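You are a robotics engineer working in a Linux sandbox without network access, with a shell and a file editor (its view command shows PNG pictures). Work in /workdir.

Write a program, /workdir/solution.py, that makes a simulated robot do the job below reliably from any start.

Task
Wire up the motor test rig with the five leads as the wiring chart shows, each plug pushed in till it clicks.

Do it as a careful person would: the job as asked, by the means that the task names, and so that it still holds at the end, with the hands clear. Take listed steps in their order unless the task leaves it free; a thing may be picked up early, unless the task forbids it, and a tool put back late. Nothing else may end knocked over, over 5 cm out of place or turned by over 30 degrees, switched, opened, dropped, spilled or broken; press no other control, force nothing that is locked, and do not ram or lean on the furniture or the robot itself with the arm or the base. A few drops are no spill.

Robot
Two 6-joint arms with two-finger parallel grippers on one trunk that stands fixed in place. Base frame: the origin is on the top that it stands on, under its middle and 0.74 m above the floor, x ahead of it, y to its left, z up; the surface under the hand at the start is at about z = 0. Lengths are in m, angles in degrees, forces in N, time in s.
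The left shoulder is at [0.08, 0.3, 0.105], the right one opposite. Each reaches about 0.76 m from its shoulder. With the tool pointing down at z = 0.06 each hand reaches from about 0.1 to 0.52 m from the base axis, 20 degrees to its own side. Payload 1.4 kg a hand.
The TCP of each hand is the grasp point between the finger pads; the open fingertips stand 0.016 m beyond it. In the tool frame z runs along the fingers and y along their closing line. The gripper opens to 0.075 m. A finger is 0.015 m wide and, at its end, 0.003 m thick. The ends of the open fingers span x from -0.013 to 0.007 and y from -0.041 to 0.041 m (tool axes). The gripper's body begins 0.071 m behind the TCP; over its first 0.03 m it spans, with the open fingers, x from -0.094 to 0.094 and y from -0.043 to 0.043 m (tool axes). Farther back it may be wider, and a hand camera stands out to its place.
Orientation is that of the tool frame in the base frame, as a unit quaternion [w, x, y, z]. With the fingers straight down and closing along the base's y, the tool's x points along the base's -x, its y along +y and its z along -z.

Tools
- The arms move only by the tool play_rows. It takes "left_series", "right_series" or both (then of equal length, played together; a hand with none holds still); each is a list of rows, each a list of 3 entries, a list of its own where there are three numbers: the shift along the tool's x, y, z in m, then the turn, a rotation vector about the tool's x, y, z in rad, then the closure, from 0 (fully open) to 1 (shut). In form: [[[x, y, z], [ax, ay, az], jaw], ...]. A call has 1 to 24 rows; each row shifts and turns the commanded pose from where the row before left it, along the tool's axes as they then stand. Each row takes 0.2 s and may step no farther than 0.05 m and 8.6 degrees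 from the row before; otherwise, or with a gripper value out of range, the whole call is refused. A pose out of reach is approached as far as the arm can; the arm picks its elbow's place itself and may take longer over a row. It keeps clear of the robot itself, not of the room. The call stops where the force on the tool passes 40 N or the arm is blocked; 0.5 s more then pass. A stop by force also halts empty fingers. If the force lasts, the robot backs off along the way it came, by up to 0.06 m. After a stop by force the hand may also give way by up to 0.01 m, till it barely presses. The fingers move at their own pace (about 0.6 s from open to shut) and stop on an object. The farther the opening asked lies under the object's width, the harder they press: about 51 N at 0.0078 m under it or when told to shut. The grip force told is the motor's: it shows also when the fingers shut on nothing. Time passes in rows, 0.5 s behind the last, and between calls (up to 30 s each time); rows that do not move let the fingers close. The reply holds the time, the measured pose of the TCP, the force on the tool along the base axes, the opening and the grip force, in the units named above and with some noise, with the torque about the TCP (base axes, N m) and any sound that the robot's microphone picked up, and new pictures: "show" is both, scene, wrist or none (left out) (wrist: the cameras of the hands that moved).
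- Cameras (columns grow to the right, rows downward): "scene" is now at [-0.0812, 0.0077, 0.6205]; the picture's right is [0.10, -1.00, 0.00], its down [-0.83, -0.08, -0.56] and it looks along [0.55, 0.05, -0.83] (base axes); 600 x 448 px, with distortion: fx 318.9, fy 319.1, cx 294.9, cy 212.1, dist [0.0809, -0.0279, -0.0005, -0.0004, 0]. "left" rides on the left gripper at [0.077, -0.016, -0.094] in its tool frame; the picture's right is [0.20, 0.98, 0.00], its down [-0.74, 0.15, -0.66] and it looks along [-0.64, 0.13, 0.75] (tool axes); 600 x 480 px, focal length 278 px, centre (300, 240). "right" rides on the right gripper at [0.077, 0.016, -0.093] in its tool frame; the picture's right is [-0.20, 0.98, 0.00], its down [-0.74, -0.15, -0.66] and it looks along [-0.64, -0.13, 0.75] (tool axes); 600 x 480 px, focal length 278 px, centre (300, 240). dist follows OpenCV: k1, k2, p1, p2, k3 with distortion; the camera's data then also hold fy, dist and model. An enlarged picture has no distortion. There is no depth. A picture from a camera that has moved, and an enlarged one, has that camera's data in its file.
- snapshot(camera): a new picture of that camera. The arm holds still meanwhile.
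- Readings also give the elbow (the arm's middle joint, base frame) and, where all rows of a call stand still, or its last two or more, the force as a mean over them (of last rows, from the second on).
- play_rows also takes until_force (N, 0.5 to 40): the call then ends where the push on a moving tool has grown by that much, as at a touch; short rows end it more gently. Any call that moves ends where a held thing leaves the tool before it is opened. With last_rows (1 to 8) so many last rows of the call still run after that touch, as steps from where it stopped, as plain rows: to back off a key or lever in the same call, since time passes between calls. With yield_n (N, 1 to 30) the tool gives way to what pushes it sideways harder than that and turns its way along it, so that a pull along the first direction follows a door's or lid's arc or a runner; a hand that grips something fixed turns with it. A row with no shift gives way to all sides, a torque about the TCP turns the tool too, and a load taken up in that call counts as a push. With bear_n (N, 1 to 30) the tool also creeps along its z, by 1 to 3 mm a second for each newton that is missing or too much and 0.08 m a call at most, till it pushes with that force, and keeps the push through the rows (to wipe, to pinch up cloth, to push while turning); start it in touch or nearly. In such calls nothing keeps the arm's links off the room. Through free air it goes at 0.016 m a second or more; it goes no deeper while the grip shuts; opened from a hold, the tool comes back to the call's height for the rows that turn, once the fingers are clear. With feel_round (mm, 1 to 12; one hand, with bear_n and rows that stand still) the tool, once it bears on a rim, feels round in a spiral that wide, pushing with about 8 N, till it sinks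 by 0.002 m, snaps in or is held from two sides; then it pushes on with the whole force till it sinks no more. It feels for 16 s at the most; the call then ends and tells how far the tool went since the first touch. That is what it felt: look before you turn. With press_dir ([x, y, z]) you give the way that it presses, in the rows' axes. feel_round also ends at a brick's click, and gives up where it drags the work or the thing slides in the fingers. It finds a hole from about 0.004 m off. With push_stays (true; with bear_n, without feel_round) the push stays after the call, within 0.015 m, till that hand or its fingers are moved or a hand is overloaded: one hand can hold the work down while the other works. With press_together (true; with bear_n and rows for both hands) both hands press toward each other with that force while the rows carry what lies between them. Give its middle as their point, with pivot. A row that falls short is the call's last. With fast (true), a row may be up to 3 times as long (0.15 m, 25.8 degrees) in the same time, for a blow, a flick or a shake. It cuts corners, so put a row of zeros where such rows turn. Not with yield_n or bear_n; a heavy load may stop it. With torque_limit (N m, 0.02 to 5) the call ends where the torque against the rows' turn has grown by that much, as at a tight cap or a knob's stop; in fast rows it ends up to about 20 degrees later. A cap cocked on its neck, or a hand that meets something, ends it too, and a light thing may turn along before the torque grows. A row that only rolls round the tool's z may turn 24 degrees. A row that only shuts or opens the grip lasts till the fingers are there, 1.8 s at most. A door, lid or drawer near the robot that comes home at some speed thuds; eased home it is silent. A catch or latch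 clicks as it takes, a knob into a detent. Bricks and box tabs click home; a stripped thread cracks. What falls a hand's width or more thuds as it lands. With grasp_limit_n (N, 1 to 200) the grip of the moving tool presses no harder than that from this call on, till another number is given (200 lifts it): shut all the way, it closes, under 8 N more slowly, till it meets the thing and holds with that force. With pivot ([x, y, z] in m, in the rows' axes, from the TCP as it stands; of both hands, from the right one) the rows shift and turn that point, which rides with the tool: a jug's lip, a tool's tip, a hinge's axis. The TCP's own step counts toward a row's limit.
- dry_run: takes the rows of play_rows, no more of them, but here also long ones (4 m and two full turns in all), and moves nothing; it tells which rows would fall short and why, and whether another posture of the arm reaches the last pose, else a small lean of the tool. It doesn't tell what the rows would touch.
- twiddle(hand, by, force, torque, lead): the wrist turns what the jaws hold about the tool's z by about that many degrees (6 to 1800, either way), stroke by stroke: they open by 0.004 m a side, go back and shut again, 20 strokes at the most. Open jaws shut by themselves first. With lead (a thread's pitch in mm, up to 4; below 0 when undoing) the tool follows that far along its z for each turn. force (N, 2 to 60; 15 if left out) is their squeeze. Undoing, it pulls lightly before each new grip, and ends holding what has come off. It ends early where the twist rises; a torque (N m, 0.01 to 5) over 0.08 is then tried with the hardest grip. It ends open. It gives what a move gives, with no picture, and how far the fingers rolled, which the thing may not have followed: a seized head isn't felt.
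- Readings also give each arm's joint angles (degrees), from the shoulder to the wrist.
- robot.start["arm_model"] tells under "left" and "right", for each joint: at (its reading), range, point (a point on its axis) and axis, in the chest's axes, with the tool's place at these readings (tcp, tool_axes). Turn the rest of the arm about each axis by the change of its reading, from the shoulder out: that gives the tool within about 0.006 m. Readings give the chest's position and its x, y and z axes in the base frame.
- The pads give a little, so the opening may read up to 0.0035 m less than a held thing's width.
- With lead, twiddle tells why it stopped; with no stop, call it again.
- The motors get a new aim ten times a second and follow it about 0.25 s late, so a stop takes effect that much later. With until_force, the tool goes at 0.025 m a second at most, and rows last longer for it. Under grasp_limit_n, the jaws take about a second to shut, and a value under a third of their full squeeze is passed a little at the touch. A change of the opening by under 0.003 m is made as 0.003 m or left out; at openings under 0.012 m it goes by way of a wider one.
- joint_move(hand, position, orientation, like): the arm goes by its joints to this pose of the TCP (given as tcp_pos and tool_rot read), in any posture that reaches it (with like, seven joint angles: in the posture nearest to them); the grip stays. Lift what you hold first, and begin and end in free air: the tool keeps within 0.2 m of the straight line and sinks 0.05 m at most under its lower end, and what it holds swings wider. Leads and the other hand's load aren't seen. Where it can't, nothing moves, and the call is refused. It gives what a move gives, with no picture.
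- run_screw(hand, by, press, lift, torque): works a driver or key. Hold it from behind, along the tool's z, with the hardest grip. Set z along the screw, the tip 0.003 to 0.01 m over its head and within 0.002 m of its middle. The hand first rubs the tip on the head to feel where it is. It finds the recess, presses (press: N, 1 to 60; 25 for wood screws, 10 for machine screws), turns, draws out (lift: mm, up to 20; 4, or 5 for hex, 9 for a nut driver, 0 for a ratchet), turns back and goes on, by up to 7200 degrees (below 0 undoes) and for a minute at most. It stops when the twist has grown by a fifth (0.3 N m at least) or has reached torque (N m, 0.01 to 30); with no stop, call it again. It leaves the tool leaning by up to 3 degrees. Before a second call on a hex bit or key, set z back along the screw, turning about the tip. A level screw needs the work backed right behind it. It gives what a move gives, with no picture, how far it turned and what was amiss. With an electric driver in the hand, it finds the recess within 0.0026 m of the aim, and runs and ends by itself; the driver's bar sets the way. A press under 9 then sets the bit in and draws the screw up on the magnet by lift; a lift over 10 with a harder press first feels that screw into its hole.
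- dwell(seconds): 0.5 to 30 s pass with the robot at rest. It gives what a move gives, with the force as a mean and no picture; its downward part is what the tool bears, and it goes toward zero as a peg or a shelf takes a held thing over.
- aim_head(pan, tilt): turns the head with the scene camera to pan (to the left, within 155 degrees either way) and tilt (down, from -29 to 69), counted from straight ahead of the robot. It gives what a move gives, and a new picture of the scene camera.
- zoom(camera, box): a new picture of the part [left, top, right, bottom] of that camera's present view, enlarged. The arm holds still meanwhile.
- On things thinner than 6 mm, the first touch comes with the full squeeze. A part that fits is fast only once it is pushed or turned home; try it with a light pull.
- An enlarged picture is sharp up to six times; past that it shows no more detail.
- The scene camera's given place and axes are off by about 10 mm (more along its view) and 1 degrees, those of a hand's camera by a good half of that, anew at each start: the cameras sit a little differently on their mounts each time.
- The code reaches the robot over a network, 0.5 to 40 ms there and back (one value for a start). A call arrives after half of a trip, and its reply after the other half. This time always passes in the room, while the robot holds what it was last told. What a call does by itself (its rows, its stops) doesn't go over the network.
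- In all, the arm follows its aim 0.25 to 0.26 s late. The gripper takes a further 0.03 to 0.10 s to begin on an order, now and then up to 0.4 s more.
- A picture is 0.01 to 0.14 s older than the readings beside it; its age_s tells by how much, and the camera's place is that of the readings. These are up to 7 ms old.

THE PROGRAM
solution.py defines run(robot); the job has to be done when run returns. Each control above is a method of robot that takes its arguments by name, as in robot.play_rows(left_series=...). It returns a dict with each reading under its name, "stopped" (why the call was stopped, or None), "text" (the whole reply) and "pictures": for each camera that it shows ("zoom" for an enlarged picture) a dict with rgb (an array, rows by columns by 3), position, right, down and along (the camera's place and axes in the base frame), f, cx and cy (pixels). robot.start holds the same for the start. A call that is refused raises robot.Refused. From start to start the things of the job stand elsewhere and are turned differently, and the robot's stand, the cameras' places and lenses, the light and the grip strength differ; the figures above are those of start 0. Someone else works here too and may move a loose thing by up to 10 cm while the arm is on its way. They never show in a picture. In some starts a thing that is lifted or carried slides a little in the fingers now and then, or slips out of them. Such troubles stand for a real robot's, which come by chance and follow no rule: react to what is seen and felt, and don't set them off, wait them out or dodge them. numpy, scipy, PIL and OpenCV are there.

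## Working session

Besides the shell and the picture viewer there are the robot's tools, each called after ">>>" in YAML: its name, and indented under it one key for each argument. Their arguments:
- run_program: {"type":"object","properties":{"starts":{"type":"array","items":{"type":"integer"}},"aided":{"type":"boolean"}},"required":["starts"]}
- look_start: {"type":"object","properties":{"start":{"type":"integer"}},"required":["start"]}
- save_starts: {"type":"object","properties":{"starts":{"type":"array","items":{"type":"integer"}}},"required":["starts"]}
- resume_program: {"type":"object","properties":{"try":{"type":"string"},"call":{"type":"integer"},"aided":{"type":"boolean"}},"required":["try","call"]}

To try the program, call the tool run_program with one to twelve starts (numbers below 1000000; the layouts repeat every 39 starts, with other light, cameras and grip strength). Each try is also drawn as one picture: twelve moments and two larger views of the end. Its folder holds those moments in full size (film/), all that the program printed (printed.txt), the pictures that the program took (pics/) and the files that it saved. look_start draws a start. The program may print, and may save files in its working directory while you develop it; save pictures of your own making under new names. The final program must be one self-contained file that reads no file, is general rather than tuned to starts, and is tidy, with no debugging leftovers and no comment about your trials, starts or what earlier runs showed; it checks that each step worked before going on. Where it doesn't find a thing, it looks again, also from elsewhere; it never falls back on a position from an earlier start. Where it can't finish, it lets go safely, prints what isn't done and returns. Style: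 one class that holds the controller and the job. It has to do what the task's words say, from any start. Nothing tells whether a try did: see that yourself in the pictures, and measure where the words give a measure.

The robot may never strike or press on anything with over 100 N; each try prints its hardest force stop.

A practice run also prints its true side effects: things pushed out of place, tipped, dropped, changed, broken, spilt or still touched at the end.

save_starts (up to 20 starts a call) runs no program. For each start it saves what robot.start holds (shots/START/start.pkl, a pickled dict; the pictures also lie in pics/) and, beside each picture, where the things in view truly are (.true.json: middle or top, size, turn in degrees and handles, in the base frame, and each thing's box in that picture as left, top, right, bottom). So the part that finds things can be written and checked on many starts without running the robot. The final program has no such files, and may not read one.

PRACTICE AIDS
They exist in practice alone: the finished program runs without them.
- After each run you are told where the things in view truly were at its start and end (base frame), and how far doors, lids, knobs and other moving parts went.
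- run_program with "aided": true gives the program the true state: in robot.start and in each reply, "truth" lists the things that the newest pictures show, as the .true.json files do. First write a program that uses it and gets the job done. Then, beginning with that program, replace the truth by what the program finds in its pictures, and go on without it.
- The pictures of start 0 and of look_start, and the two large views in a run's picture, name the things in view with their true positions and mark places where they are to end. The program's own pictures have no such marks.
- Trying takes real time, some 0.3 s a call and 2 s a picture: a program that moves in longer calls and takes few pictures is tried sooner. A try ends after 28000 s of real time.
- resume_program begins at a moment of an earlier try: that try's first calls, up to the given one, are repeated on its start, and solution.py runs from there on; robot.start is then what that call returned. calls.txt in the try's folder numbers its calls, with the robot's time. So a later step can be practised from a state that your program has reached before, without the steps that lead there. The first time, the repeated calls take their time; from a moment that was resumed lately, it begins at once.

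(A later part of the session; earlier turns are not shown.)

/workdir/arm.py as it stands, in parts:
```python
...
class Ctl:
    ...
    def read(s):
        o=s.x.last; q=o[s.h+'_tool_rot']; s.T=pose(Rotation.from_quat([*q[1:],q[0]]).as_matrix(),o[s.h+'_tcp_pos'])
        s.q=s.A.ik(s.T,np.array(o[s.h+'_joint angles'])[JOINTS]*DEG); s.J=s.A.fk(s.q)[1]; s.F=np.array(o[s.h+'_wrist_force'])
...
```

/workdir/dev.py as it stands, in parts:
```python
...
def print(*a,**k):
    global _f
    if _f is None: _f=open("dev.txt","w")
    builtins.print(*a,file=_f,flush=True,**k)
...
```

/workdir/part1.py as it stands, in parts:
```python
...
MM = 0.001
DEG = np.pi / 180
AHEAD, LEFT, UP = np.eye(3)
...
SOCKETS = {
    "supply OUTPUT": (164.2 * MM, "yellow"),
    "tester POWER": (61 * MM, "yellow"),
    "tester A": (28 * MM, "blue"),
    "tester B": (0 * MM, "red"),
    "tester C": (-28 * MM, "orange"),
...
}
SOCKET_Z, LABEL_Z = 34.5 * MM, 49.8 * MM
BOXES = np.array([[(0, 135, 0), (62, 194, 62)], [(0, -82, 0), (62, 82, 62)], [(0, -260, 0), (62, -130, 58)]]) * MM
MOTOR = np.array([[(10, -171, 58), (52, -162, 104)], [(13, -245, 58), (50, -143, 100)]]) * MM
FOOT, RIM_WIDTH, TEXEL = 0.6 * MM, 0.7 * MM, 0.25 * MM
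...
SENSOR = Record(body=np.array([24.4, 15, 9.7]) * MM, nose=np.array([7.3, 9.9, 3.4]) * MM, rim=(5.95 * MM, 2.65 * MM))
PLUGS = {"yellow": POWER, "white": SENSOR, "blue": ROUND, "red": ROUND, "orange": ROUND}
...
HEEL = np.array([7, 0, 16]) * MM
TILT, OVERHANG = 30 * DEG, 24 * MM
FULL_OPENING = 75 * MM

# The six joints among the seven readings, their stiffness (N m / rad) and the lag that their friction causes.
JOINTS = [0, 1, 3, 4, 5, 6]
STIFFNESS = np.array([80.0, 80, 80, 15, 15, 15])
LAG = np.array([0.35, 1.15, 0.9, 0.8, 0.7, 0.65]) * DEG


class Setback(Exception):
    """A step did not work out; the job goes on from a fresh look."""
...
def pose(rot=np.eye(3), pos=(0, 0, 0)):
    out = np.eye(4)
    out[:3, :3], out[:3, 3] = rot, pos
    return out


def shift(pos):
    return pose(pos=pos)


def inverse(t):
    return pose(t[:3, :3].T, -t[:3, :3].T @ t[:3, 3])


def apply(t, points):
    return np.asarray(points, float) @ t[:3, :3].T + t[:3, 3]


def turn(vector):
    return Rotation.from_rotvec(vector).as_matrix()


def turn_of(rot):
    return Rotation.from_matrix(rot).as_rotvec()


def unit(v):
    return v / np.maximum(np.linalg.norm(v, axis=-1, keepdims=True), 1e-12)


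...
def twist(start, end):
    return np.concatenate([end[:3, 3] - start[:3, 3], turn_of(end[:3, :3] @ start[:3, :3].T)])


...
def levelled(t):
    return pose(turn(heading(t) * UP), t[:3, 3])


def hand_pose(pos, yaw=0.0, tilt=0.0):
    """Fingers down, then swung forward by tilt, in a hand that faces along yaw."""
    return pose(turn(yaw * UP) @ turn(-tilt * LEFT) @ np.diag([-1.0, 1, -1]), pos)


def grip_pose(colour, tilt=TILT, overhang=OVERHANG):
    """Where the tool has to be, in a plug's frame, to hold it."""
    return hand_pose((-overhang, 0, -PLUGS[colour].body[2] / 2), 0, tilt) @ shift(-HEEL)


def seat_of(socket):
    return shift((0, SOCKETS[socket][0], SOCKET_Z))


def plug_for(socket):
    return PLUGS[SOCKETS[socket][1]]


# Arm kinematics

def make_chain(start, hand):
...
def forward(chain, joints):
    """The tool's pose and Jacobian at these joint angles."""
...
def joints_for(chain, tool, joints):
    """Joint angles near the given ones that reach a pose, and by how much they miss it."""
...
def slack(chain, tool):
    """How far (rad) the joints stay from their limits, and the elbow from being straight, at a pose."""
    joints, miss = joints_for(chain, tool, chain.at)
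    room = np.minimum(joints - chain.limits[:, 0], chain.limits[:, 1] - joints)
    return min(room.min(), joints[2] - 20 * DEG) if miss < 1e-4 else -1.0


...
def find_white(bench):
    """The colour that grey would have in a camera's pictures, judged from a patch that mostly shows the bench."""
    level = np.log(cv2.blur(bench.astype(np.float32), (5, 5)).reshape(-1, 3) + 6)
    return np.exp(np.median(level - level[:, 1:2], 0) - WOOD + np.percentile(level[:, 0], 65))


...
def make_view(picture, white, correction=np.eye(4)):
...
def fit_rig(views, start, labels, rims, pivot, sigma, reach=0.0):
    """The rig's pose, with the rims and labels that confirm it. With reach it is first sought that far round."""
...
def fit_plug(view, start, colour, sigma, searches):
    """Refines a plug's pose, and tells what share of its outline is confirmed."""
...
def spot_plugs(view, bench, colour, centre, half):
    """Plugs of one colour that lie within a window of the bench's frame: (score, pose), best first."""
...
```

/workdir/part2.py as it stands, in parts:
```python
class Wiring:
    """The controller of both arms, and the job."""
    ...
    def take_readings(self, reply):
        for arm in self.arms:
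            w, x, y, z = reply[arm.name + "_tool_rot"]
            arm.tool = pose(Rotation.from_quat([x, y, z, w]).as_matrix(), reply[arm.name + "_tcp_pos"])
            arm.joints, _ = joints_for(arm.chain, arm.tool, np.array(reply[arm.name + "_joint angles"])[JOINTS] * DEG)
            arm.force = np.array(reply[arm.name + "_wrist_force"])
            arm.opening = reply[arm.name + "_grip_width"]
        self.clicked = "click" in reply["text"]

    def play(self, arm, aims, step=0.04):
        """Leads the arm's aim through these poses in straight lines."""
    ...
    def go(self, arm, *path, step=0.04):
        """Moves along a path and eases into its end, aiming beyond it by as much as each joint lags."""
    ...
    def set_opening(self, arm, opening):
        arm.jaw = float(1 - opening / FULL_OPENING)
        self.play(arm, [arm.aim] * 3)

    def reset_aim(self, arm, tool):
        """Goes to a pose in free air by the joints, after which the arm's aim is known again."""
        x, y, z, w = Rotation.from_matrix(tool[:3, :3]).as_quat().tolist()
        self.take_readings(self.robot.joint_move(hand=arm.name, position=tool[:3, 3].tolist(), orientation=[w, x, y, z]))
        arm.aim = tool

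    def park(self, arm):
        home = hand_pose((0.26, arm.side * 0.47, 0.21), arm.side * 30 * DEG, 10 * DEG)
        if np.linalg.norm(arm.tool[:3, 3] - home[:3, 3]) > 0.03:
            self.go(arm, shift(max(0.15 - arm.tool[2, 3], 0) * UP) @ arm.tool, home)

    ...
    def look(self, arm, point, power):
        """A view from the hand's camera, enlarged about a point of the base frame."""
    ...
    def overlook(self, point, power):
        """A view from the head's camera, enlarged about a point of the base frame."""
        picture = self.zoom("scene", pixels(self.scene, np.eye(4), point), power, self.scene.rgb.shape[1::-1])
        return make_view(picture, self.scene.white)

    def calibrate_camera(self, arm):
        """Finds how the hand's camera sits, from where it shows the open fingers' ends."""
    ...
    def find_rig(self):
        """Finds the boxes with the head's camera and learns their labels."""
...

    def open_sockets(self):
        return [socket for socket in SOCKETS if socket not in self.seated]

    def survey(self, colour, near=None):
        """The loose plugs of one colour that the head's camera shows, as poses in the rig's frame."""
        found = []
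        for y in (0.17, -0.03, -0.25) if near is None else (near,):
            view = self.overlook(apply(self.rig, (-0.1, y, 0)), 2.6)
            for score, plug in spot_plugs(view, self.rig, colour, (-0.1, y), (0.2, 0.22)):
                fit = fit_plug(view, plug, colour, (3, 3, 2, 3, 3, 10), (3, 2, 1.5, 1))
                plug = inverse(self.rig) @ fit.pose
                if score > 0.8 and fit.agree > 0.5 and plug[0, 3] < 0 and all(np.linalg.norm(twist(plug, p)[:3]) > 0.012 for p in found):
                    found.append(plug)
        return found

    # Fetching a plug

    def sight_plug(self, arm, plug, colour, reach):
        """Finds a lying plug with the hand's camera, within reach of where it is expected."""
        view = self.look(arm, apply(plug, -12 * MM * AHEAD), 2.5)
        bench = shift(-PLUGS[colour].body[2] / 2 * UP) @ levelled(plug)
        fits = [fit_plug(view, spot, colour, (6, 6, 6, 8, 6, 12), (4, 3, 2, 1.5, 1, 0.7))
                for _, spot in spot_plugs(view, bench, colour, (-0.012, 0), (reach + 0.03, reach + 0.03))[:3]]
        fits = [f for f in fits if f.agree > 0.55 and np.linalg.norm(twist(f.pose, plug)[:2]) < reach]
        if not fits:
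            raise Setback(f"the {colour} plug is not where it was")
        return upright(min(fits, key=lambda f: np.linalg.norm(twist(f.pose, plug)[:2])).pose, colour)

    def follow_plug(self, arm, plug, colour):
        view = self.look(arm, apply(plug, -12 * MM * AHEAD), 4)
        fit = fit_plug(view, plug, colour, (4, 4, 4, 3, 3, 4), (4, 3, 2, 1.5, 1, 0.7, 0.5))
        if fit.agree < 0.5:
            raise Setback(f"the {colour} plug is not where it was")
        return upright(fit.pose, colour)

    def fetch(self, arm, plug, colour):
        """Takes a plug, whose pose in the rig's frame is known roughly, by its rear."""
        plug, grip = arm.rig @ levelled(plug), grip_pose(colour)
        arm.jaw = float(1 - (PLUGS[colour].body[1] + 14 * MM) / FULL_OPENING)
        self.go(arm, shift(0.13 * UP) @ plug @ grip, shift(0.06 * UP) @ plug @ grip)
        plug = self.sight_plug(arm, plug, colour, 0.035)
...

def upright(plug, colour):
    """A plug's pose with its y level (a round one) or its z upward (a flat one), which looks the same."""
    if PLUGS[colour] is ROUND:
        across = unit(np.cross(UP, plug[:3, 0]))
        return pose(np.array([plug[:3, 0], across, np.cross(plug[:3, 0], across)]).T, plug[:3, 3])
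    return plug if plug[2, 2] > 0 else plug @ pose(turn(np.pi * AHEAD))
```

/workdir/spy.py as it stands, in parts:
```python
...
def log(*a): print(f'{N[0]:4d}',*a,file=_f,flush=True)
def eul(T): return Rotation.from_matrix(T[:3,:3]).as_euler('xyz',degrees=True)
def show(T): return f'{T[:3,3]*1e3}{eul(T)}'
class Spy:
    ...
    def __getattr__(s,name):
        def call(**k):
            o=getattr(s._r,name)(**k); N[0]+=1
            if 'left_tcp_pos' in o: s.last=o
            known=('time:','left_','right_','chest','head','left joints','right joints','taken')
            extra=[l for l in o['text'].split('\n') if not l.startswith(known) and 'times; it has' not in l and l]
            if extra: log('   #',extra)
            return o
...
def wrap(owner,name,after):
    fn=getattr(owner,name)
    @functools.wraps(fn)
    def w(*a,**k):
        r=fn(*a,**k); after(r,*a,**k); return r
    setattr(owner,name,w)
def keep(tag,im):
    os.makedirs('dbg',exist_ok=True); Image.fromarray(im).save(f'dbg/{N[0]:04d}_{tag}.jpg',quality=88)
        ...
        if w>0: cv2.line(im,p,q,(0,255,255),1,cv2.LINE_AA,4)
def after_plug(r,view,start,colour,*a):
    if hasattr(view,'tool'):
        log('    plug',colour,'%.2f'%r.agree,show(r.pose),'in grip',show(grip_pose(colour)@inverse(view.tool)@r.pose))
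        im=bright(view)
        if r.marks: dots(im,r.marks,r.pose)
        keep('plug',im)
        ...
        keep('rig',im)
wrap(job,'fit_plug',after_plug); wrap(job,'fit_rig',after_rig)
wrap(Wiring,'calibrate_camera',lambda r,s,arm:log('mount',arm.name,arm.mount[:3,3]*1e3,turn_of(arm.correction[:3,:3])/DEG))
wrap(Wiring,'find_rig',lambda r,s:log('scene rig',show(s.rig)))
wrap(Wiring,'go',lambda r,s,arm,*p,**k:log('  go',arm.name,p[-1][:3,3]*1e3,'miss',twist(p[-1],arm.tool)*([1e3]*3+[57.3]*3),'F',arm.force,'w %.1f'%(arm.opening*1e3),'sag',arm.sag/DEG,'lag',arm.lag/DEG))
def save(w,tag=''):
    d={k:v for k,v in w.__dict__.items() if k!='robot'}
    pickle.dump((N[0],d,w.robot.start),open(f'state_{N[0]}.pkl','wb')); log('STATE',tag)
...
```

```bash
cd /workdir && python3 - <<'E'
s=open('part1.py').read()
s=s.replace("SOCKET_Z, LABEL_Z = 34.5 * MM, 49.8 * MM","SOCKET_Z, LABEL_Z = 35.8 * MM, 51.1 * MM")
s=s.replace("(62, 194, 62)], [(0, -82, 0), (62, 82, 62)], [(0, -260, 0), (62, -130, 58)]]","(62, 194, 63)], [(0, -82, 0), (62, 82, 63)], [(0, -260, 0), (62, -130, 59)]]")
s=s.replace("[(10, -171, 58), (52, -162, 104)], [(13, -245, 58), (50, -143, 100)]","[(10, -171, 59), (52, -162, 105)], [(13, -245, 59), (50, -143, 101)]")
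s=s.replace('''FULL_OPENING = 75 * MM
''','''FULL_OPENING = 75 * MM
# A finger's outline in the tool's frame, as x, thickness and z.
FINGER = np.array([(7, 22, -71), (7, 7.5, -8), (7, 3, 16), (-4.5, 3, 16), (-21, 6, -1), (-39, 11, -19), (-52, 15, -31),
                   (-62, 18, -38), (-73, 22, -43)]) * MM

# A plug leans by this much (roll, pitch, yaw) on its way in, so that an upper corner of its nose finds the hole.
LEAN = np.array([0, 6, -4]) * DEG
''')
s=s.replace('''# Arm kinematics
''','''def nose_of(colour):
    return PLUGS[colour].nose[0] * AHEAD


def hand_points(opening):
    """Points over the outside of the fingers and of the gripper's body, in the tool's frame."""
    outline = np.vstack([np.linspace(a, b, 8) for a, b in zip(FINGER, FINGER[1:])])
    fingers = [outline * (1, side * outer, 1) + side * opening / 2 * LEFT for side in (-1, 1) for outer in (0, 1)]
    body = list(itertools.product(np.linspace(-94, 94, 17), np.linspace(-45, 45, 9), (-71, -101, -131)))
    return np.vstack([*fingers, np.array(body) * MM])


def clearance(points, boxes):
    """The least distance of points from boxes that are given by their lowest and highest corners."""
    apart = np.maximum(boxes[:, 0] - points[:, None], points[:, None] - boxes[:, 1])
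    return (np.linalg.norm(np.maximum(apart, 0), axis=-1) + np.minimum(apart.max(-1), 0)).min()


# Arm kinematics
''')
s=s.replace('''def grip_pose(colour, tilt=TILT, overhang=OVERHANG):
    """Where the tool has to be, in a plug's frame, to hold it."""
    return hand_pose((-overhang, 0, -PLUGS[colour].body[2] / 2), 0, tilt) @ shift(-HEEL)
''','''def grip_pose(colour, tilt=TILT, backward=False):
    """Where the tool has to be, in a plug's frame, to hold it."""
    heel = (-4 * MM if backward else -OVERHANG, 0, -PLUGS[colour].body[2] / 2)
    return hand_pose(heel, np.pi * backward, tilt) @ shift(-HEEL)
''')
open('part1.py','w').write(s)

s=open('part2.py').read()
a=s.index("    def open_sockets(self)")
b=s.index("def upright(")
body='''    def open_sockets(self):
        return [socket for socket in SOCKETS if socket not in self.seated]

    def track_rig(self, arm, socket, power, doubt, reach=0.0):
        """Corrects where the rig stands in an arm's readings, which are off by an amount that varies."""
        view = self.look(arm, apply(arm.rig @ seat_of(socket), (0, 0, -5 * MM)), power)
        sigma = np.repeat(doubt, 3) * np.repeat((MM, DEG), 3)
        fit = fit_rig([view], arm.rig, self.labels, self.open_sockets(), seat_of(socket)[:3, 3], sigma, reach)
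        if len(fit.rims) + len(fit.labels) < (2 if reach > 0.02 else 1):
            raise Setback(f"the {arm.name} camera does not show {socket}")
        arm.rig = fit.pose

    def survey(self, colour):
        """The loose plugs of one colour that the head's camera shows, as poses in the rig's frame."""
        found = []
        for y in (0.17, -0.03, -0.25):
            view = self.overlook(apply(self.rig, (-0.1, y, 0)), 2.6)
            for score, plug in spot_plugs(view, self.rig, colour, (-0.1, y), (0.2, 0.22)):
                fit = fit_plug(view, plug, colour, (3, 3, 2, 3, 3, 10), (3, 2, 1.5, 1))
                if score > 0.7 and fit.agree > 0.45:
                    found.append((score + fit.agree, inverse(self.rig) @ fit.pose))
        plugs = []
        for _, plug in sorted(found, key=lambda f: -f[0]):
            middle = apply(plug, -12 * MM * AHEAD)
            if clearance(middle[None], BOXES) > 0 and middle[0] < 0.06:
                if all(np.linalg.norm(middle - apply(other, -12 * MM * AHEAD)) > 0.012 for other in plugs):
                    plugs.append(plug)
        return plugs

    # Planning

    def obstacles(self):
        plugs = [apply(seat_of(s), plug_for(s).body * [[-1.4, -0.5, -0.5], [0, 0.5, 0.5]]) for s in self.seated]
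        return np.array([*BOXES, *MOTOR, *plugs])

    def room(self, tool, opening):
        """How far the hand stays from the boxes and the seated plugs, at a pose in the rig's frame."""
        return clearance(apply(tool, hand_points(opening)), self.obstacles())

    def reaches(self, arm, tools):
        """Whether an arm gets through these poses of the rig's frame, with some travel left in each joint."""
        path = [arm.aim] + [arm.rig @ tool for tool in tools]
        if min(slack(arm.chain, tool) for tool in path[1:]) < 5 * DEG:
            return False
        changes = [inverse(a) @ b for a, b in zip(path, path[1:])]
        rows = [[change[:3, 3].tolist(), turn_of(change[:3, :3]).tolist(), arm.jaw] for change in changes]
        return "short" not in self.robot.dry_run(**{arm.name + "_series": rows})["text"]

    def can_take(self, arm, plug, colour, grip):
        tool = levelled(plug) @ grip
        behind = levelled(plug) @ shift(-12 * MM * AHEAD) @ grip
        return (self.room(tool, PLUGS[colour].body[1] + 14 * MM) > 5 * MM
                and self.reaches(arm, [shift(0.13 * UP) @ tool, shift(0.06 * UP) @ behind, behind]))

    def choose_end(self, colour, plugs):
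        """The plug to take next and its socket: left goes to left, and no plug passes its lead's other one."""
        sockets = [s for s in self.open_sockets() if SOCKETS[s][1] == colour]
        if len(sockets) == 1 or len(plugs) == 1:
            return plugs[0], min(sockets, key=lambda s: abs(SOCKETS[s][0] - plugs[0][1, 3]))
        left, right = sorted(plugs[:2], key=lambda plug: -apply(plug, -0.03 * AHEAD)[1])
        spans = SOCKETS[sockets[0]][0] - right[1, 3], left[1, 3] - SOCKETS[sockets[1]][0]
        first = min((0, 1), key=lambda k: spans[k] if spans[k] > 0.015 else 1 - spans[k])
        return (left, right)[first], sockets[first]

    def arms_for(self, y):
        return sorted(self.arms, key=lambda arm: -arm.side * apply(self.rig, y * LEFT)[1])

    # Fetching a plug

    def sight_plug(self, arm, plug, colour, reach):
        """Finds a lying plug with the hand's camera, within reach of where it is expected."""
        view = self.look(arm, apply(plug, -12 * MM * AHEAD), 2.5)
        bench = shift(-PLUGS[colour].body[2] / 2 * UP) @ levelled(plug)
        spots = [spot for _, spot in spot_plugs(view, bench, colour, (-0.012, 0), (reach + 0.03, reach + 0.03))
                 if np.linalg.norm(twist(spot, plug)[:2]) < reach and spot[:3, 0] @ plug[:3, 0] > 0.7]
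        fits = [fit_plug(view, spot, colour, (6, 6, 6, 8, 6, 12), (4, 3, 2, 1.5, 1, 0.7)) for spot in spots]
        if not fits or max(fit.agree for fit in fits) < 0.5:
            raise Setback(f"the {colour} plug is not where it was")
        return upright(max(fits, key=lambda fit: fit.agree).pose, colour)

    def follow_plug(self, arm, plug, colour):
        view = self.look(arm, apply(plug, -12 * MM * AHEAD), 4)
        fit = best_fit(view, plug, colour, (4, 4, 4, 3, 3, 4))
        if fit.agree < 0.45:
            raise Setback(f"the {colour} plug is not where it was")
        return upright(fit.pose, colour)

    def fetch(self, arm, plug, colour, grip):
        """Takes a plug, whose pose in the rig's frame is known roughly, and lifts it off the bench."""
        plug = arm.rig @ levelled(plug)
        arm.jaw = float(1 - (PLUGS[colour].body[1] + 14 * MM) / FULL_OPENING)
        self.go(arm, shift(0.13 * UP) @ plug @ grip, shift(0.06 * UP) @ plug @ grip)
        plug = self.sight_plug(arm, plug, colour, 0.035)
        self.go(arm, shift(0.014 * UP) @ plug @ grip)
        plug = self.follow_plug(arm, plug, colour)
        self.go(arm, shift(0.5 * MM * UP) @ plug @ grip, step=0.01)
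        plug = self.follow_plug(arm, plug, colour)
        self.set_opening(arm, 0)
        if abs(arm.opening + 1.5 * MM - PLUGS[colour].body[1]) > 2 * MM:
            raise Setback(f"the fingers did not close on the {colour} plug")
        arm.held = Record(colour=colour, pose=inverse(arm.tool) @ plug)
        back = max(apply(inverse(arm.rig) @ plug, nose_of(colour))[0] + 0.055, 0) * -arm.rig[:3, 0]
        self.go(arm, shift(back + 0.012 * UP) @ arm.tool, shift(back + 0.05 * UP) @ arm.tool, step=0.025)

    def check_hold(self, arm):
        """Measures how the plug sits between the fingers."""
        held = arm.held
        view = self.look(arm, apply(arm.tool @ held.pose, -14 * MM * AHEAD), 4.5)
        axis = unit(held.pose[:3, 0] * (1, 0, 1))
        start = pose(np.array([axis, LEFT, np.cross(axis, LEFT)]).T, held.pose[:3, 3] * (1, 0, 1))
        fit = best_fit(view, view.tool @ start, held.colour, (3, 1, 3, 1.5, 5, 1.5))
        if fit.agree < 0.5:
            raise Setback(f"the {held.colour} plug is not seen between the fingers")
        held.pose = inverse(view.tool) @ fit.pose

    def lay_down(self, arm, place):
        """Lays the held plug on the bench at a pose of the rig's frame, and lets go."""
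        tool = arm.rig @ place @ inverse(arm.held.pose)
        self.go(arm, shift(0.04 * UP) @ tool, shift(2 * MM * UP) @ tool, step=0.03)
        self.let_go(arm)

    def let_go(self, arm):
        self.set_opening(arm, arm.opening + 13 * MM)
        arm.held = None
        self.go(arm, shift(0.035 * UP - 0.008 * arm.rig[:3, 0]) @ arm.tool)

    def relocate(self, plug, colour, socket):
        """Lays a plug that cannot go to its socket in one grip where it can."""
        y = plug[1, 3] + np.clip(SOCKETS[socket][0] - plug[1, 3], -0.07, 0.07)
        turns = sorted(np.arange(-4, 5) * 25 * DEG, key=abs)
        for yaw, backward, tilt in itertools.product(turns, (False, True), np.array([30, 20, 10, 0]) * DEG):
            grip = grip_pose(colour, tilt, backward)
            place = pose(turn(yaw * UP), (-0.065, y, PLUGS[colour].body[2] / 2))
            for arm in self.arms_for(plug[1, 3]):
                if self.can_take(arm, place, colour, grip) and self.can_take(arm, plug, colour, grip):
                    self.fetch(arm, plug, colour, grip)
                    return self.lay_down(arm, place)
        raise Setback(f"no arm can take the {colour} plug")

    # Plugging in

    def tool_for(self, arm, socket, tip, lean=0.0):
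        """The tool's pose that holds the plug's tip at this offset from the socket's mouth, leaning by a share."""
        plug = pose(turn(lean * LEAN * (1, 1, arm.side)), tip) @ shift(-nose_of(arm.held.colour))
        return arm.rig @ seat_of(socket) @ plug @ inverse(arm.held.pose)

    def tip_of(self, arm, socket):
        return apply(inverse(arm.rig @ seat_of(socket)) @ arm.tool @ arm.held.pose, nose_of(arm.held.colour))

    def bear(self, arm, steps):
        """Plays steps (tool pose, force at the tip, way that the tip is to go), the last two in the rig's axes.

        The joints are springs, so each is aimed beyond its place by what it needs to give that force.
        """
        tool, jacobian = forward(arm.chain, arm.joints)
        lever = tool[:3, :3] @ apply(arm.held.pose, nose_of(arm.held.colour))
        at_tip = arm.rig[:3, :3].T @ (jacobian[:3] + np.cross(jacobian[3:].T, lever).T)
        per_way = np.linalg.inv(np.vstack([at_tip, jacobian[3:]]))[:, :3]
        joints, aims = arm.joints, []
        for tool, force, way in steps:
            before, (joints, _) = joints, joints_for(arm.chain, tool, joints)
            sense = np.tanh((joints - before + per_way @ unit(way) * MM) / (0.1 * DEG))
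            aims.append(forward(arm.chain, joints + arm.sag + sense * arm.lag + force @ at_tip / STIFFNESS)[0])
        self.play(arm, aims)

    def enter(self, arm, socket):
        """Sets the nose's leading corner into the hole, slides it against the hole's corner, and straightens."""
        corner = np.array([0, arm.side, 1.0])
        start, slant = -1.3 * MM * corner, unit(corner)
        self.go(arm, self.tool_for(arm, socket, start - 15 * MM * AHEAD, 1))
        self.track_rig(arm, socket, 2, (4, 0.7), 0.012)
        self.check_hold(arm)
        if self.room(inverse(arm.rig) @ self.tool_for(arm, socket, nose_of(arm.held.colour)), arm.opening) < MM:
            raise Setback(f"the {arm.held.colour} plug sits too far back in the fingers")
        self.go(arm, self.tool_for(arm, socket, start - 6 * MM * AHEAD, 1))
        self.track_rig(arm, socket, 2, (2, 0.7), 0.008)
        shares = (0.2, 0.4, 0.6, 0.8, 1, 1)
        touch = [(self.tool_for(arm, socket, start + x * MM * AHEAD, 1), force * AHEAD, AHEAD)
                 for x, force in ((-3, 0), (-1, 0), (0, 0), (0.5, 1), (0.5, 2), (0.5, 2))]
        slide = [(self.tool_for(arm, socket, start * (1 - k) + 0.7 * MM * AHEAD, 1), 2.5 * AHEAD + 4 * k * slant,
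                  corner + 0.3 * AHEAD) for k in shares]
        straighten = [(self.tool_for(arm, socket, (0.7 + k) * MM * AHEAD, 1 - k), (3 + 2 * k) * AHEAD + 2.8 * (1 - k) * slant,
                       AHEAD) for k in shares]
        self.bear(arm, touch + slide + straighten)

    def push(self, arm, socket):
        """Pushes straight on, ever harder, till the plug clicks. Gives up if the nose is not in the hole."""
        anchor, axis, last = self.tool_for(arm, socket, np.zeros(3)), arm.rig[:3, 0], 5
        start = apply(anchor @ arm.held.pose, nose_of(arm.held.colour))
        for force in (11, 17, 22, 27, 32):
            depth = (apply(arm.tool @ arm.held.pose, nose_of(arm.held.colour)) - start) @ axis
            tool = shift(axis * (depth + MM)) @ anchor
            self.bear(arm, [(tool, f * AHEAD, AHEAD) for f in ((last + force) / 2, force, force)])
            last = force
            if self.clicked:
                return True
            self.track_rig(arm, socket, 2, (3, 0.7), 0.008)
            tip = self.tip_of(arm, socket)
            if tip[0] < (1 if force < 12 else 2) * MM or np.hypot(*tip[1:]) > 2.5 * MM:
                break
        return False

    def relax(self, arm):
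        self.play(arm, [forward(arm.chain, arm.joints + arm.sag)[0]] * 2)

    def back_out(self, arm):
        tool, axis = arm.tool, arm.rig[:3, 0]
        self.bear(arm, [(shift(-k * MM * axis) @ tool, 0 * AHEAD, -AHEAD) for k in (0, 0, 2, 5, 9, 14, 20, 26)])

    def plug_in(self, arm, socket):
        self.check_hold(arm)
        self.go(arm, shift(0.015 * UP) @ arm.tool, self.tool_for(arm, socket, np.array([-0.05, 0, 0.035])),
                self.tool_for(arm, socket, np.array([-0.042, 0, 0.015]), 1))
        self.track_rig(arm, socket, 1.3, (15, 3), 0.04)
        for _ in range(4):
            self.enter(arm, socket)
            if self.push(arm, socket):
                self.seated.add(socket)
                self.relax(arm)
                return self.let_go(arm)
            self.back_out(arm)
        raise Setback(f"the {arm.held.colour} plug does not go into {socket}")

    # The job

    def prepare(self):
        for arm in self.arms:
            self.reset_aim(arm, hand_pose((0.3, arm.side * 0.29, 0.15), 0, 5 * DEG))
            self.calibrate_camera(arm)
            self.park(arm)
        picture = self.robot.aim_head(pan=0, tilt=57)["pictures"]["scene"]
        self.scene = make_view(picture, find_white(picture["rgb"][220:340, 160:440]))
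        self.find_rig()
        for arm, socket in zip(self.arms, ("tester A", "tester SENSOR")):
            self.go(arm, arm.rig @ seat_of(socket) @ hand_pose((-0.08, 0, 0.07), 0, 20 * DEG))
            self.track_rig(arm, socket, 1.3, (15, 3), 0.045)
            self.park(arm)

    def wire_next(self):
        """Does the next step: one plug goes to its socket, or to a better place on the bench."""
        colour = next(c for c in ORDER if any(SOCKETS[s][1] == c for s in self.open_sockets()))
        plugs = self.survey(colour)
        if not plugs:
            raise Setback(f"no {colour} plug is in sight")
        plug, socket = self.choose_end(colour, plugs)
        grip = grip_pose(colour)
        for arm in self.arms_for((plug[1, 3] + SOCKETS[socket][0]) / 2):
            way_in = [seat_of(socket) @ shift(offset) @ grip for offset in ((-0.06, 0, 0.035), (0, 0, 0))]
            if self.can_take(arm, plug, colour, grip) and self.reaches(arm, way_in):
                self.fetch(arm, plug, colour, grip)
                return self.plug_in(arm, socket)
        self.relocate(plug, colour, socket)

    def recover(self, arm):
        """Lays down what the hand still holds, and takes the hand out of the way."""
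        if arm.held and arm.opening > 4 * MM:
            plug = inverse(arm.rig) @ arm.tool @ arm.held.pose
            if plug[0, 3] > -0.025:
                self.back_out(arm)
            place = levelled(plug)
            place[:3, 3] = min(plug[0, 3], -0.06), plug[1, 3], PLUGS[arm.held.colour].body[2] / 2
            self.go(arm, shift(min(place[0, 3] - plug[0, 3] + 0.01, 0) * arm.rig[:3, 0]) @ arm.tool)
            self.lay_down(arm, place)
        elif arm.tool[2, 3] < 0.1:
            self.let_go(arm)
        arm.held = None
        self.park(arm)
        self.reset_aim(arm, arm.tool)

    def run(self):
        self.prepare()
        for _ in range(30):
            if not self.open_sockets():
                break
            try:
                self.wire_next()
                for arm in self.arms:
                    self.park(arm)
            except Setback as setback:
                print(setback)
                for arm in self.arms:
                    self.recover(arm)
        if self.open_sockets():
            print("not plugged in:", ", ".join(self.open_sockets()))


def best_fit(view, start, colour, sigma):
    """Fits a plug from a few guesses round the expected pose, till one is well confirmed."""
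    best = None
    for offset in np.array([(0, 0, 0), (3, 0, 1), (-3, 0, -1), (0, 0, 2), (0, 0, -2), (0, 2, 0), (0, -2, 0)]) * MM:
        fit = fit_plug(view, start @ shift(offset), colour, sigma, (2.5, 2, 1.5, 1, 0.7, 0.5))
        best = fit if best is None or fit.agree > best.agree else best
        if best.agree > 0.8:
            break
    return best


'''
s=s[:a]+body+s[b:]
s=s.replace('''self.clicked = "click" in reply["text"]''','''self.clicked = any(sound in reply["text"].partition("heard:")[2] for sound in ("snap", "click"))''')
open('part2.py','w').write(s)
s=open('part1.py').read()
s=s.replace('''SOCKET_Z, LABEL_Z =''','''ORDER = ("white", "blue", "orange", "red", "yellow")
SOCKET_Z, LABEL_Z =''')
open('part1.py','w').write(s)

s=open('spy.py').read()
s=s.replace("def after_plug(r,view,start,colour,*a):","def after_plug(r,view,start,colour,*a):")
s=s.replace("wrap(job,'fit_plug',after_plug);","wrap(job,'best_fit',after_plug);")
s=s.replace("'w %.1f'%(arm.opening*1e3),'sag',arm.sag/DEG,'lag',arm.lag/DEG))","'w %.1f'%(arm.opening*1e3)))")
s=s.replace("known=('time:',","known=('every row','left hand would','right hand would','time:',")
s+='''
def before(owner,name,fn0):
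    fn=getattr(owner,name)
    @functools.wraps(fn)
    def w(*a,**k):
        fn0(*a,**k); return fn(*a,**k)
    setattr(owner,name,w)
def tiplog(tag):
    def f(r,s,arm,socket,*a):
        if arm.held:
            T=inverse(arm.rig@seat_of(socket))@arm.tool@arm.held.pose
            log('   '+tag,socket,np.round(s.tip_of(arm,socket)*1e3,2).tolist(),eul(T),'F',arm.force)
    return f
wrap(Wiring,'track_rig',tiplog('tip'))
wrap(Wiring,'push',lambda r,s,arm,socket:log('PUSH',socket,r,'F',arm.force))
wrap(Wiring,'survey',lambda r,s,c,*a:log('survey',c,[show(p) for p in r]))
wrap(Wiring,'sight_plug',lambda r,s,arm,plug,*a:log('   sight off',twist(plug,r)*([1e3]*3+[57.3]*3)))
before(Wiring,'fetch',lambda s,arm,plug,colour,grip:log('FETCH',arm.name,colour,show(plug),'grip',eul(grip)))
before(Wiring,'plug_in',lambda s,arm,socket:(log('PLUG IN',arm.name,socket),save(s)))
before(Wiring,'relocate',lambda s,plug,colour,socket:log('RELOCATE',colour,socket))
before(Wiring,'wire_next',lambda s:save(s))
job.print=lambda *a:log('PRINT',*a)
def keep_scene(r,s,*a): keep('scene',r.rgb.astype(np.uint8))
wrap(Wiring,'overlook',keep_scene)
'''
open('spy.py','w').write(s)
E
cat part1.py part2.py > job.py
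cat > solution.py <<'E'
import sys; sys.path.insert(0,'/workdir')
from spy import *
def run(robot):
    w=Wiring(Spy(robot)); w.run(); print('seated',len(w.seated)); w.overlook(apply(w.rig,(-0.05,-0.04,0)),2.2)
E
cp solution.py full.py
```

```text
(no output)
```

>>> run_program:
  starts: [0]
  aided: true

```text
start 0: the program ran to its end; ended at 1594 s after 1429 calls; force stops 0; side effects: none; picture: runs/025_start0/film.png
truly, at the start (base frame, m): yellow lead middle [0.213, 0.294, 0.003]; yellow plug middle [0.311, 0.276, 0.006], turned -115.0 degrees; yellow plug middle [0.288, 0.229, 0.006], turned -115.0 degrees; orange lead middle [0.239, 0.114, 0.003]; orange plug middle [0.341, 0.141, 0.006], turned -83.0 degrees; orange plug middle [0.328, 0.093, 0.006], turned -87.0 degrees; white lead middle [0.252, 0.032, 0.003]; white plug middle [0.35, 0.04, 0.005], turned -101.0 degrees; white plug middle [0.344, -0.008, 0.005], turned -98.0 degrees; blue lead middle [0.233, -0.132, 0.003]; blue plug middle [0.314, -0.073, 0.006], turned -68.0 degrees; blue plug middle [0.333, -0.121, 0.006], turned -68.0 degrees; red lead middle [0.248, -0.228, 0.003]; red plug middle [0.339, -0.187, 0.006], turned -80.0 degrees; red plug middle [0.347, -0.238, 0.006], turned -80.0 degrees; scrap tray middle [0.357, -0.42, 0.015], turned -90.0 degrees
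truly, at the end (base frame, m): yellow lead middle [0.213, 0.294, 0.003]; yellow plug middle [0.311, 0.276, 0.006], turned -115.0 degrees; yellow plug middle [0.288, 0.229, 0.006], turned -115.0 degrees; orange lead middle [0.238, 0.115, 0.003]; orange plug middle [0.34, 0.141, 0.006], turned -85.0 degrees; orange plug middle [0.328, 0.093, 0.006], turned -87.0 degrees; white lead middle [0.238, -0.051, 0.004]; white plug middle [0.335, -0.009, 0.005], turned -78.0 degrees; white plug middle [0.334, -0.074, 0.005], turned -86.0 degrees; blue lead middle [0.233, -0.128, 0.003]; blue plug middle [0.307, -0.05, 0.006], turned -56.0 degrees; blue plug middle [0.333, -0.121, 0.006], turned -68.0 degrees; red lead middle [0.248, -0.228, 0.003]; red plug middle [0.339, -0.187, 0.006], turned -80.0 degrees; red plug middle [0.347, -0.238, 0.006], turned -80.0 degrees; wheel nut middle [0.347, -0.6, 0.094], turned -90.0 degrees
seated 0
```

```bash
cd /workdir; d=$(ls -d runs/* | tail -1); echo $d; grep -E "^ *[0-9]+ [A-Zs]|#" $d/dev.txt | grep -v STATE | cut -c1-170
```

```text
runs/025_start0
  20 scene rig [372.   64.6  -1.9][ 0.4 -0.5 -0.3]
  29 survey white ['[-32.9 -31.8   4.2][  1.3   1.2 -10.4]', '[-38.8 -79.9   4.3][ 0.5  1.3 -7.5]']
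  31 FETCH left white [-32.9 -31.8   4.2][  1.3   1.2 -10.4] grip [180.  30. 180.]
  39 PLUG IN left tester SENSOR
  50 PUSH tester SENSOR False F [-7.8 -1.4 -0.5]
  59 PUSH tester SENSOR False F [-9.8  1.2 -0.3]
  68 PUSH tester SENSOR False F [-8.9  0.4  0.1]
  77 PUSH tester SENSOR False F [-8.5  1.1 -0.3]
  78 PRINT the white plug does not go into tester SENSOR
  88 survey white ['[-53.  -56.1   4.5][-0.3  1.4 -3.2]', '[-40.4 -78.7   4.5][ 0.3  1.4 10.1]']
  90 FETCH left white [-53.  -56.1   4.5][-0.3  1.4 -3.2] grip [180.  30. 180.]
  98 PLUG IN left tester SENSOR
 109 PUSH tester SENSOR False F [-10.4   0.4   0.9]
 118 PUSH tester SENSOR False F [-9.8  1.3  0.3]
 127 PUSH tester SENSOR False F [-9.7 -0.4  0.7]
 136 PUSH tester SENSOR False F [-10.7   0.7   0.5]
 137 PRINT the white plug does not go into tester SENSOR
 147 survey white ['[-39.6 -68.7   4.7][ 0.2  1.3 -3.2]', '[-18.8 -56.5   4.2][  1.3   1.2 -18.7]']
 149 FETCH right white [-39.6 -68.7   4.7][ 0.2  1.3 -3.2] grip [180.  30. 180.]
 157 PLUG IN right motor SENSOR
 168 PUSH motor SENSOR False F [-8.8  0.   1.2]
 177 PUSH motor SENSOR False F [-9.3  0.7 -0.4]
 186 PUSH motor SENSOR False F [-9.6 -1.2 -0.4]
 195 PUSH motor SENSOR False F [-9.7 -0.2  0.1]
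 196 PRINT the white plug does not go into motor SENSOR
 206 survey white ['[ -47.4 -158.9    3.2][-0.9  5.1 -6. ]', '[-27.9 -55.9   4.2][ 0.1  1.4 16.2]']
 208 FETCH right white [ -47.4 -158.9    3.2][-0.9  5.1 -6. ] grip [180.  30. 180.]
 216 PLUG IN right motor SENSOR
 227 PUSH motor SENSOR False F [-8.9  0.   1.5]
 236 PUSH motor SENSOR False F [-10.1   0.7   1. ]
 245 PUSH motor SENSOR False F [-9.   1.7  0.9]
 254 PUSH motor SENSOR False F [-9.5 -0.3  1.4]
 255 PRINT the white plug does not go into motor SENSOR
 265 survey white ['[ -48.6 -157.     3.7][-0.9  3.6 -1.3]', '[-30.  -58.4   4.1][ 0.4  1.6 17. ]']
 267 FETCH right white [ -48.6 -157.     3.7][-0.9  3.6 -1.3] grip [180.  30. 180.]
 275 PLUG IN right motor SENSOR
 286 PUSH motor SENSOR False F [-10.3  -1.1   0.1]
 295 PUSH motor SENSOR False F [-8.2  1.5  0.3]
 304 PUSH motor SENSOR False F [-9.   0.1  0.9]
 308 PRINT the white plug sits too far back in the fingers
 319 survey white ['[ -54.9 -151.1    3.4][-1.   3.9 -0.7]', '[-35.4 -63.    4.3][-0.4  1.5 11.3]']
 321 FETCH right white [ -54.9 -151.1    3.4][-1.   3.9 -0.7] grip [180.  30. 180.]
 329 PLUG IN right motor SENSOR
 340 PUSH motor SENSOR False F [-10.   -1.7  -1.2]
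 344 PRINT the white plug sits too far back in the fingers
 355 survey white ['[ -52.5 -151.5    3.8][0.1 3.3 2.4]', '[-38.9 -65.8   4.3][-0.2  1.2 11.9]']
 357 FETCH right white [ -52.5 -151.5    3.8][0.1 3.3 2.4] grip [180.  30. 180.]
 365 PLUG IN right motor SENSOR
 376 PUSH motor SENSOR False F [-7.4 -0.8  0.8]
 385 PUSH motor SENSOR False F [-10.2  -0.5  -0.3]
 394 PUSH motor SENSOR False F [-11.2  -0.2   0. ]
 403 PUSH motor SENSOR False F [-10.2   0.1  -1.1]
 404 PRINT the white plug does not go into motor SENSOR
 414 survey white ['[ -48.8 -155.6    4.4][-0.6  1.2 -0.5]', '[-39.  -65.7   4.5][ 0.9  1.3 17.9]']
 416 FETCH right white [ -48.8 -155.6    4.4][-0.6  1.2 -0.5] grip [180.  30. 180.]
 424 PLUG IN right motor SENSOR
 435 PUSH motor SENSOR False F [-9.3 -0.2  0. ]
 444 PUSH motor SENSOR False F [-8.7 -0.4  0.6]
 453 PUSH motor SENSOR False F [-8.   0.8 -1.1]
 462 PUSH motor SENSOR False F [-9.5 -0.1  0.3]
 463 PRINT the white plug does not go into motor SENSOR
 473 survey white ['[-39.4 -66.7   4.2][ 0.5  1.6 17.7]', '[ -48.  -156.     4.6][-1.   0.7  0.3]']
 475 FETCH right white [ -48.  -156.     4.6][-1.   0.7  0.3] grip [180.  30. 180.]
 483 PLUG IN right motor SENSOR
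 494 PUSH motor SENSOR False F [-9.6 -0.6  0.8]
 503 PUSH motor SENSOR False F [-9.4 -1.2  0.1]
 512 PUSH motor SENSOR False F [-10.2  -0.3   0.1]
 521 PUSH motor SENSOR False F [-9.9 -0.9  0.5]
 522 PRINT the white plug does not go into motor SENSOR
 532 survey white ['[ -48.3 -158.7    4.2][ 0.2  1.7 -0.9]', '[-40.1 -67.6   4.2][ 0.1  1.  18.3]']
 534 FETCH right white [ -48.3 -158.7    4.2][ 0.2  1.7 -0.9] grip [180.  30. 180.]
 542 PLUG IN right motor SENSOR
 553 PUSH motor SENSOR False F [-10.8  -0.8   0.3]
 562 PUSH motor SENSOR False F [-9.5  0.   1. ]
 566 PRINT the white plug sits too far back in the fingers
 577 survey white ['[ -52.9 -150.2    3.4][-0.8  4.   1.5]', '[-42.8 -70.8   4.5][ 0.5  1.1 10.8]']
 579 FETCH right white [ -52.9 -150.2    3.4][-0.8  4.   1.5] grip [180.  30. 180.]
 587 PLUG IN right motor SENSOR
 598 PUSH motor SENSOR False F [-8.   0.2  2. ]
 607 PUSH motor SENSOR False F [-9.2 -0.7  1. ]
 616 PUSH motor SENSOR False F [-10.2   0.3   0.2]
 625 PUSH motor SENSOR False F [-11.   -0.7   0.5]
 626 PRINT the white plug does not go into motor SENSOR
 636 survey white ['[ -49.4 -156.2    4.3][-1.  1. -0.]', '[-42.1 -70.1   4.2][ 0.3  1.2 17.1]']
 638 FETCH right white [ -49.4 -156.2    4.3][-1.  1. -0.] grip [180.  30. 180.]
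 646 PLUG IN right motor SENSOR
 657 PUSH motor SENSOR False F [-9.9 -0.2 -1.3]
 661 PRINT the white plug sits too far back in the fingers
 672 survey white ['[ -53.2 -150.     3.9][-0.5  2.1  2.8]', '[-44.6 -72.7   4.5][ 0.   1.2 11.8]']
 674 FETCH right white [ -53.2 -150.     3.9][-0.5  2.1  2.8] grip [180.  30. 180.]
 682 PLUG IN right motor SENSOR
 688 PRINT the white plug sits too far back in the fingers
 699 survey white ['[ -52.6 -147.9    4.2][-0.6  1.7  4.2]', '[-46.2 -74.    4.6][ 0.1  1.2 11.9]']
 701 FETCH right white [ -52.6 -147.9    4.2][-0.6  1.7  4.2] grip [180.  30. 180.]
 709 PLUG IN right motor SENSOR
 720 PUSH motor SENSOR False F [-8.6  0.4 -0.1]
 729 PUSH motor SENSOR False F [-9.3  0.2  1.3]
 738 PUSH motor SENSOR False F [-8.5  0.1  0.5]
 747 PUSH motor SENSOR False F [-9.1  0.  -0.5]
 748 PRINT the white plug does not go into motor SENSOR
 758 survey white ['[-44.7 -72.5   4.7][ 0.4  1.  18.3]', '[ -50.  -159.5    4.6][-1.2  0.7 -0.2]']
 760 FETCH right white [ -50.  -159.5    4.6][-1.2  0.7 -0.2] grip [180.  30. 180.]
 768 PLUG IN right motor SENSOR
 779 PUSH motor SENSOR False F [-10.1  -0.4  -0.6]
 788 PUSH motor SENSOR False F [-9.4  0.3  0.9]
 797 PUSH motor SENSOR False F [-9.  -0.5  0.6]
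 806 PUSH motor SENSOR False F [-9.5 -0.3  0. ]
 807 PRINT the white plug does not go into motor SENSOR
 817 survey white ['[-44.7 -72.9   4.7][ 0.4  1.3 17.5]', '[ -48.2 -156.     4.2][-1.2  1.8  0.1]']
 819 FETCH right white [ -48.2 -156.     4.2][-1.2  1.8  0.1] grip [180.  30. 180.]
 827 PLUG IN right motor SENSOR
 833 PRINT the white plug sits too far back in the fingers
 844 survey white ['[ -52.1 -151.2    4.1][0.3 2.  3. ]', '[-46.4 -75.    4.5][ 0.5  1.2 12.1]']
 846 FETCH right white [ -52.1 -151.2    4.1][0.3 2.  3. ] grip [180.  30. 180.]
 854 PLUG IN right motor SENSOR
 860 PRINT the white plug sits too far back in the fingers
 871 survey white ['[ -53.5 -154.7    3.7][-1.2  1.9  1.3]', '[-46.8 -75.6   4.2][-0.1  1.3 13.2]']
 873 FETCH right white [ -53.5 -154.7    3.7][-1.2  1.9  1.3] grip [180.  30. 180.]
 881 PLUG IN right motor SENSOR
 892 PUSH motor SENSOR False F [-10.2  -0.2  -0.3]
 901 PUSH motor SENSOR False F [-10.6  -0.1   0.6]
 910 PUSH motor SENSOR False F [-8.8  0.5  1. ]
 919 PUSH motor SENSOR False F [-9.9 -0.2  0.3]
 920 PRINT the white plug does not go into motor SENSOR
 930 survey white ['[ -50.6 -159.4    4.2][-0.   1.6 -0.6]', '[-45.4 -74.5   4.1][ 0.2  1.4 16.8]']
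 932 FETCH right white [ -50.6 -159.4    4.2][-0.   1.6 -0.6] grip [180.  30. 180.]
 940 PLUG IN right motor SENSOR
 946 PRINT the white plug sits too far back in the fingers
 957 survey white ['[ -55.3 -149.1    3.9][-0.7  1.8  3.9]', '[-47.6 -76.9   4.1][ 0.2  1.2 10.4]']
 959 FETCH right white [ -55.3 -149.1    3.9][-0.7  1.8  3.9] grip [180.  30. 180.]
 967 PLUG IN right motor SENSOR
 978 PUSH motor SENSOR False F [-9.6  0.6  0.8]
 987 PUSH motor SENSOR False F [-10.2  -0.4   0.4]
 996 PUSH motor SENSOR False F [-9.9  1.3 -0.3]
1005 PUSH motor SENSOR False F [-9.7  0.5  1.4]
1006 PRINT the white plug does not go into motor SENSOR
1016 survey white ['[ -47.5 -154.2    4.2][-0.2  1.  -0.1]', '[-45.9 -75.2   4.2][-0.1  1.4 17.2]']
1018 FETCH right white [ -47.5 -154.2    4.2][-0.2  1.  -0.1] grip [180.  30. 180.]
1026 PLUG IN right motor SENSOR
1032 PRINT the white plug sits too far back in the fingers
1043 survey white ['[ -53.4 -154.7    3.7][-0.5  2.   2.6]', '[-47.3 -77.1   4.2][ 0.4  1.2 12.1]']
1045 FETCH right white [ -53.4 -154.7    3.7][-0.5  2.   2.6] grip [180.  30. 180.]
1053 PLUG IN right motor SENSOR
1064 PUSH motor SENSOR False F [-8.3  1.1  2.1]
1073 PUSH motor SENSOR False F [-8.1  0.2 -0.1]
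1082 PUSH motor SENSOR False F [-10.3   0.1   1.2]
1091 PUSH motor SENSOR False F [-9.1  1.  -0.6]
1092 PRINT the white plug does not go into motor SENSOR
1102 survey white ['[ -48.5 -156.6    4.3][ 0.1  1.7 -0.4]', '[-46.4 -75.8   4.6][-0.1  1.6 17.5]']
1104 FETCH right white [ -48.5 -156.6    4.3][ 0.1  1.7 -0.4] grip [180.  30. 180.]
1112 PLUG IN right motor SENSOR
1123 PUSH motor SENSOR False F [-9.7 -0.1  0.4]
1132 PUSH motor SENSOR False F [-8.6  0.6  1. ]
1141 PUSH motor SENSOR False F [-9.3  0.2  1. ]
1150 PUSH motor SENSOR False F [-9.2  0.3  0.3]
1151 PRINT the white plug does not go into motor SENSOR
1161 survey white ['[ -50.9 -160.8    4.3][-0.8  1.1 -0.6]', '[-45.5 -75.5   4.5][ 0.2  1.1 17.6]']
1163 FETCH right white [ -50.9 -160.8    4.3][-0.8  1.1 -0.6] grip [180.  30. 180.]
1171 PLUG IN right motor SENSOR
1182 PUSH motor SENSOR False F [-9.5 -0.5 -0.3]
1186 PRINT the white plug sits too far back in the fingers
1197 survey white ['[-46.8 -77.6   4.3][ 0.1  1.3 10.3]', '[ -54.2 -150.8    4.3][-0.1  1.6  2.9]']
1199 FETCH right white [ -54.2 -150.8    4.3][-0.1  1.6  2.9] grip [180.  30. 180.]
1207 PLUG IN right motor SENSOR
1218 PUSH motor SENSOR False F [-9.4  0.1  0.6]
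1227 PUSH motor SENSOR False F [-10.2   0.6   1.6]
1236 PUSH motor SENSOR False F [-11.4   0.6   1.3]
1240 PRINT the white plug sits too far back in the fingers
1251 survey white ['[ -54.4 -149.3    3.8][-0.6  2.6  2.9]', '[-46.7 -77.5   4.2][ 0.2  1.5 10.5]']
1253 FETCH right white [ -54.4 -149.3    3.8][-0.6  2.6  2.9] grip [180.  30. 180.]
1261 PLUG IN right motor SENSOR
1267 PRINT the white plug sits too far back in the fingers
1278 survey white ['[ -48.9 -151.7    4. ][-0.6  1.8  2.6]', '[-47.1 -77.7   4.2][ 0.5  1.4 12.2]']
1280 FETCH right white [ -48.9 -151.7    4. ][-0.6  1.8  2.6] grip [180.  30. 180.]
1288 PLUG IN right motor SENSOR
1299 PUSH motor SENSOR False F [-10.    0.2   0.8]
1308 PUSH motor SENSOR False F [-9.8 -0.8 -0.7]
1317 PUSH motor SENSOR False F [-10.5   0.8   1.1]
1321 PRINT the white plug sits too far back in the fingers
1332 survey white ['[ -55.4 -149.5    4. ][-0.7  1.6  3.4]', '[-47.5 -78.    4.3][-0.   1.1 10.8]']
1334 FETCH right white [ -55.4 -149.5    4. ][-0.7  1.6  3.4] grip [180.  30. 180.]
1342 PLUG IN right motor SENSOR
1348 PRINT the white plug sits too far back in the fingers
1359 survey white ['[ -51.6 -153.3    4. ][-0.7  1.6  2.3]', '[-47.6 -78.4   4.2][ 0.6  1.2 12.2]']
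1361 FETCH right white [ -51.6 -153.3    4. ][-0.7  1.6  2.3] grip [180.  30. 180.]
1369 PLUG IN right motor SENSOR
1380 PUSH motor SENSOR False F [-10.2  -0.7   0.5]
1384 PRINT the white plug sits too far back in the fingers
1395 survey white ['[ -52.1 -153.2    4. ][-0.8  2.1  1.2]', '[-48.4 -78.7   4.5][ 0.3  1.1 11.2]']
1397 FETCH right white [ -52.1 -153.2    4. ][-0.8  2.1  1.2] grip [180.  30. 180.]
1405 PLUG IN right motor SENSOR
1416 PUSH motor SENSOR False F [-8.3  0.6  0.9]
1420 PRINT the white plug sits too far back in the fingers
1428 PRINT not plugged in: supply OUTPUT, tester POWER, tester A, tester B, tester C, tester SENSOR, motor SENSOR, motor A, motor B, motor C
```

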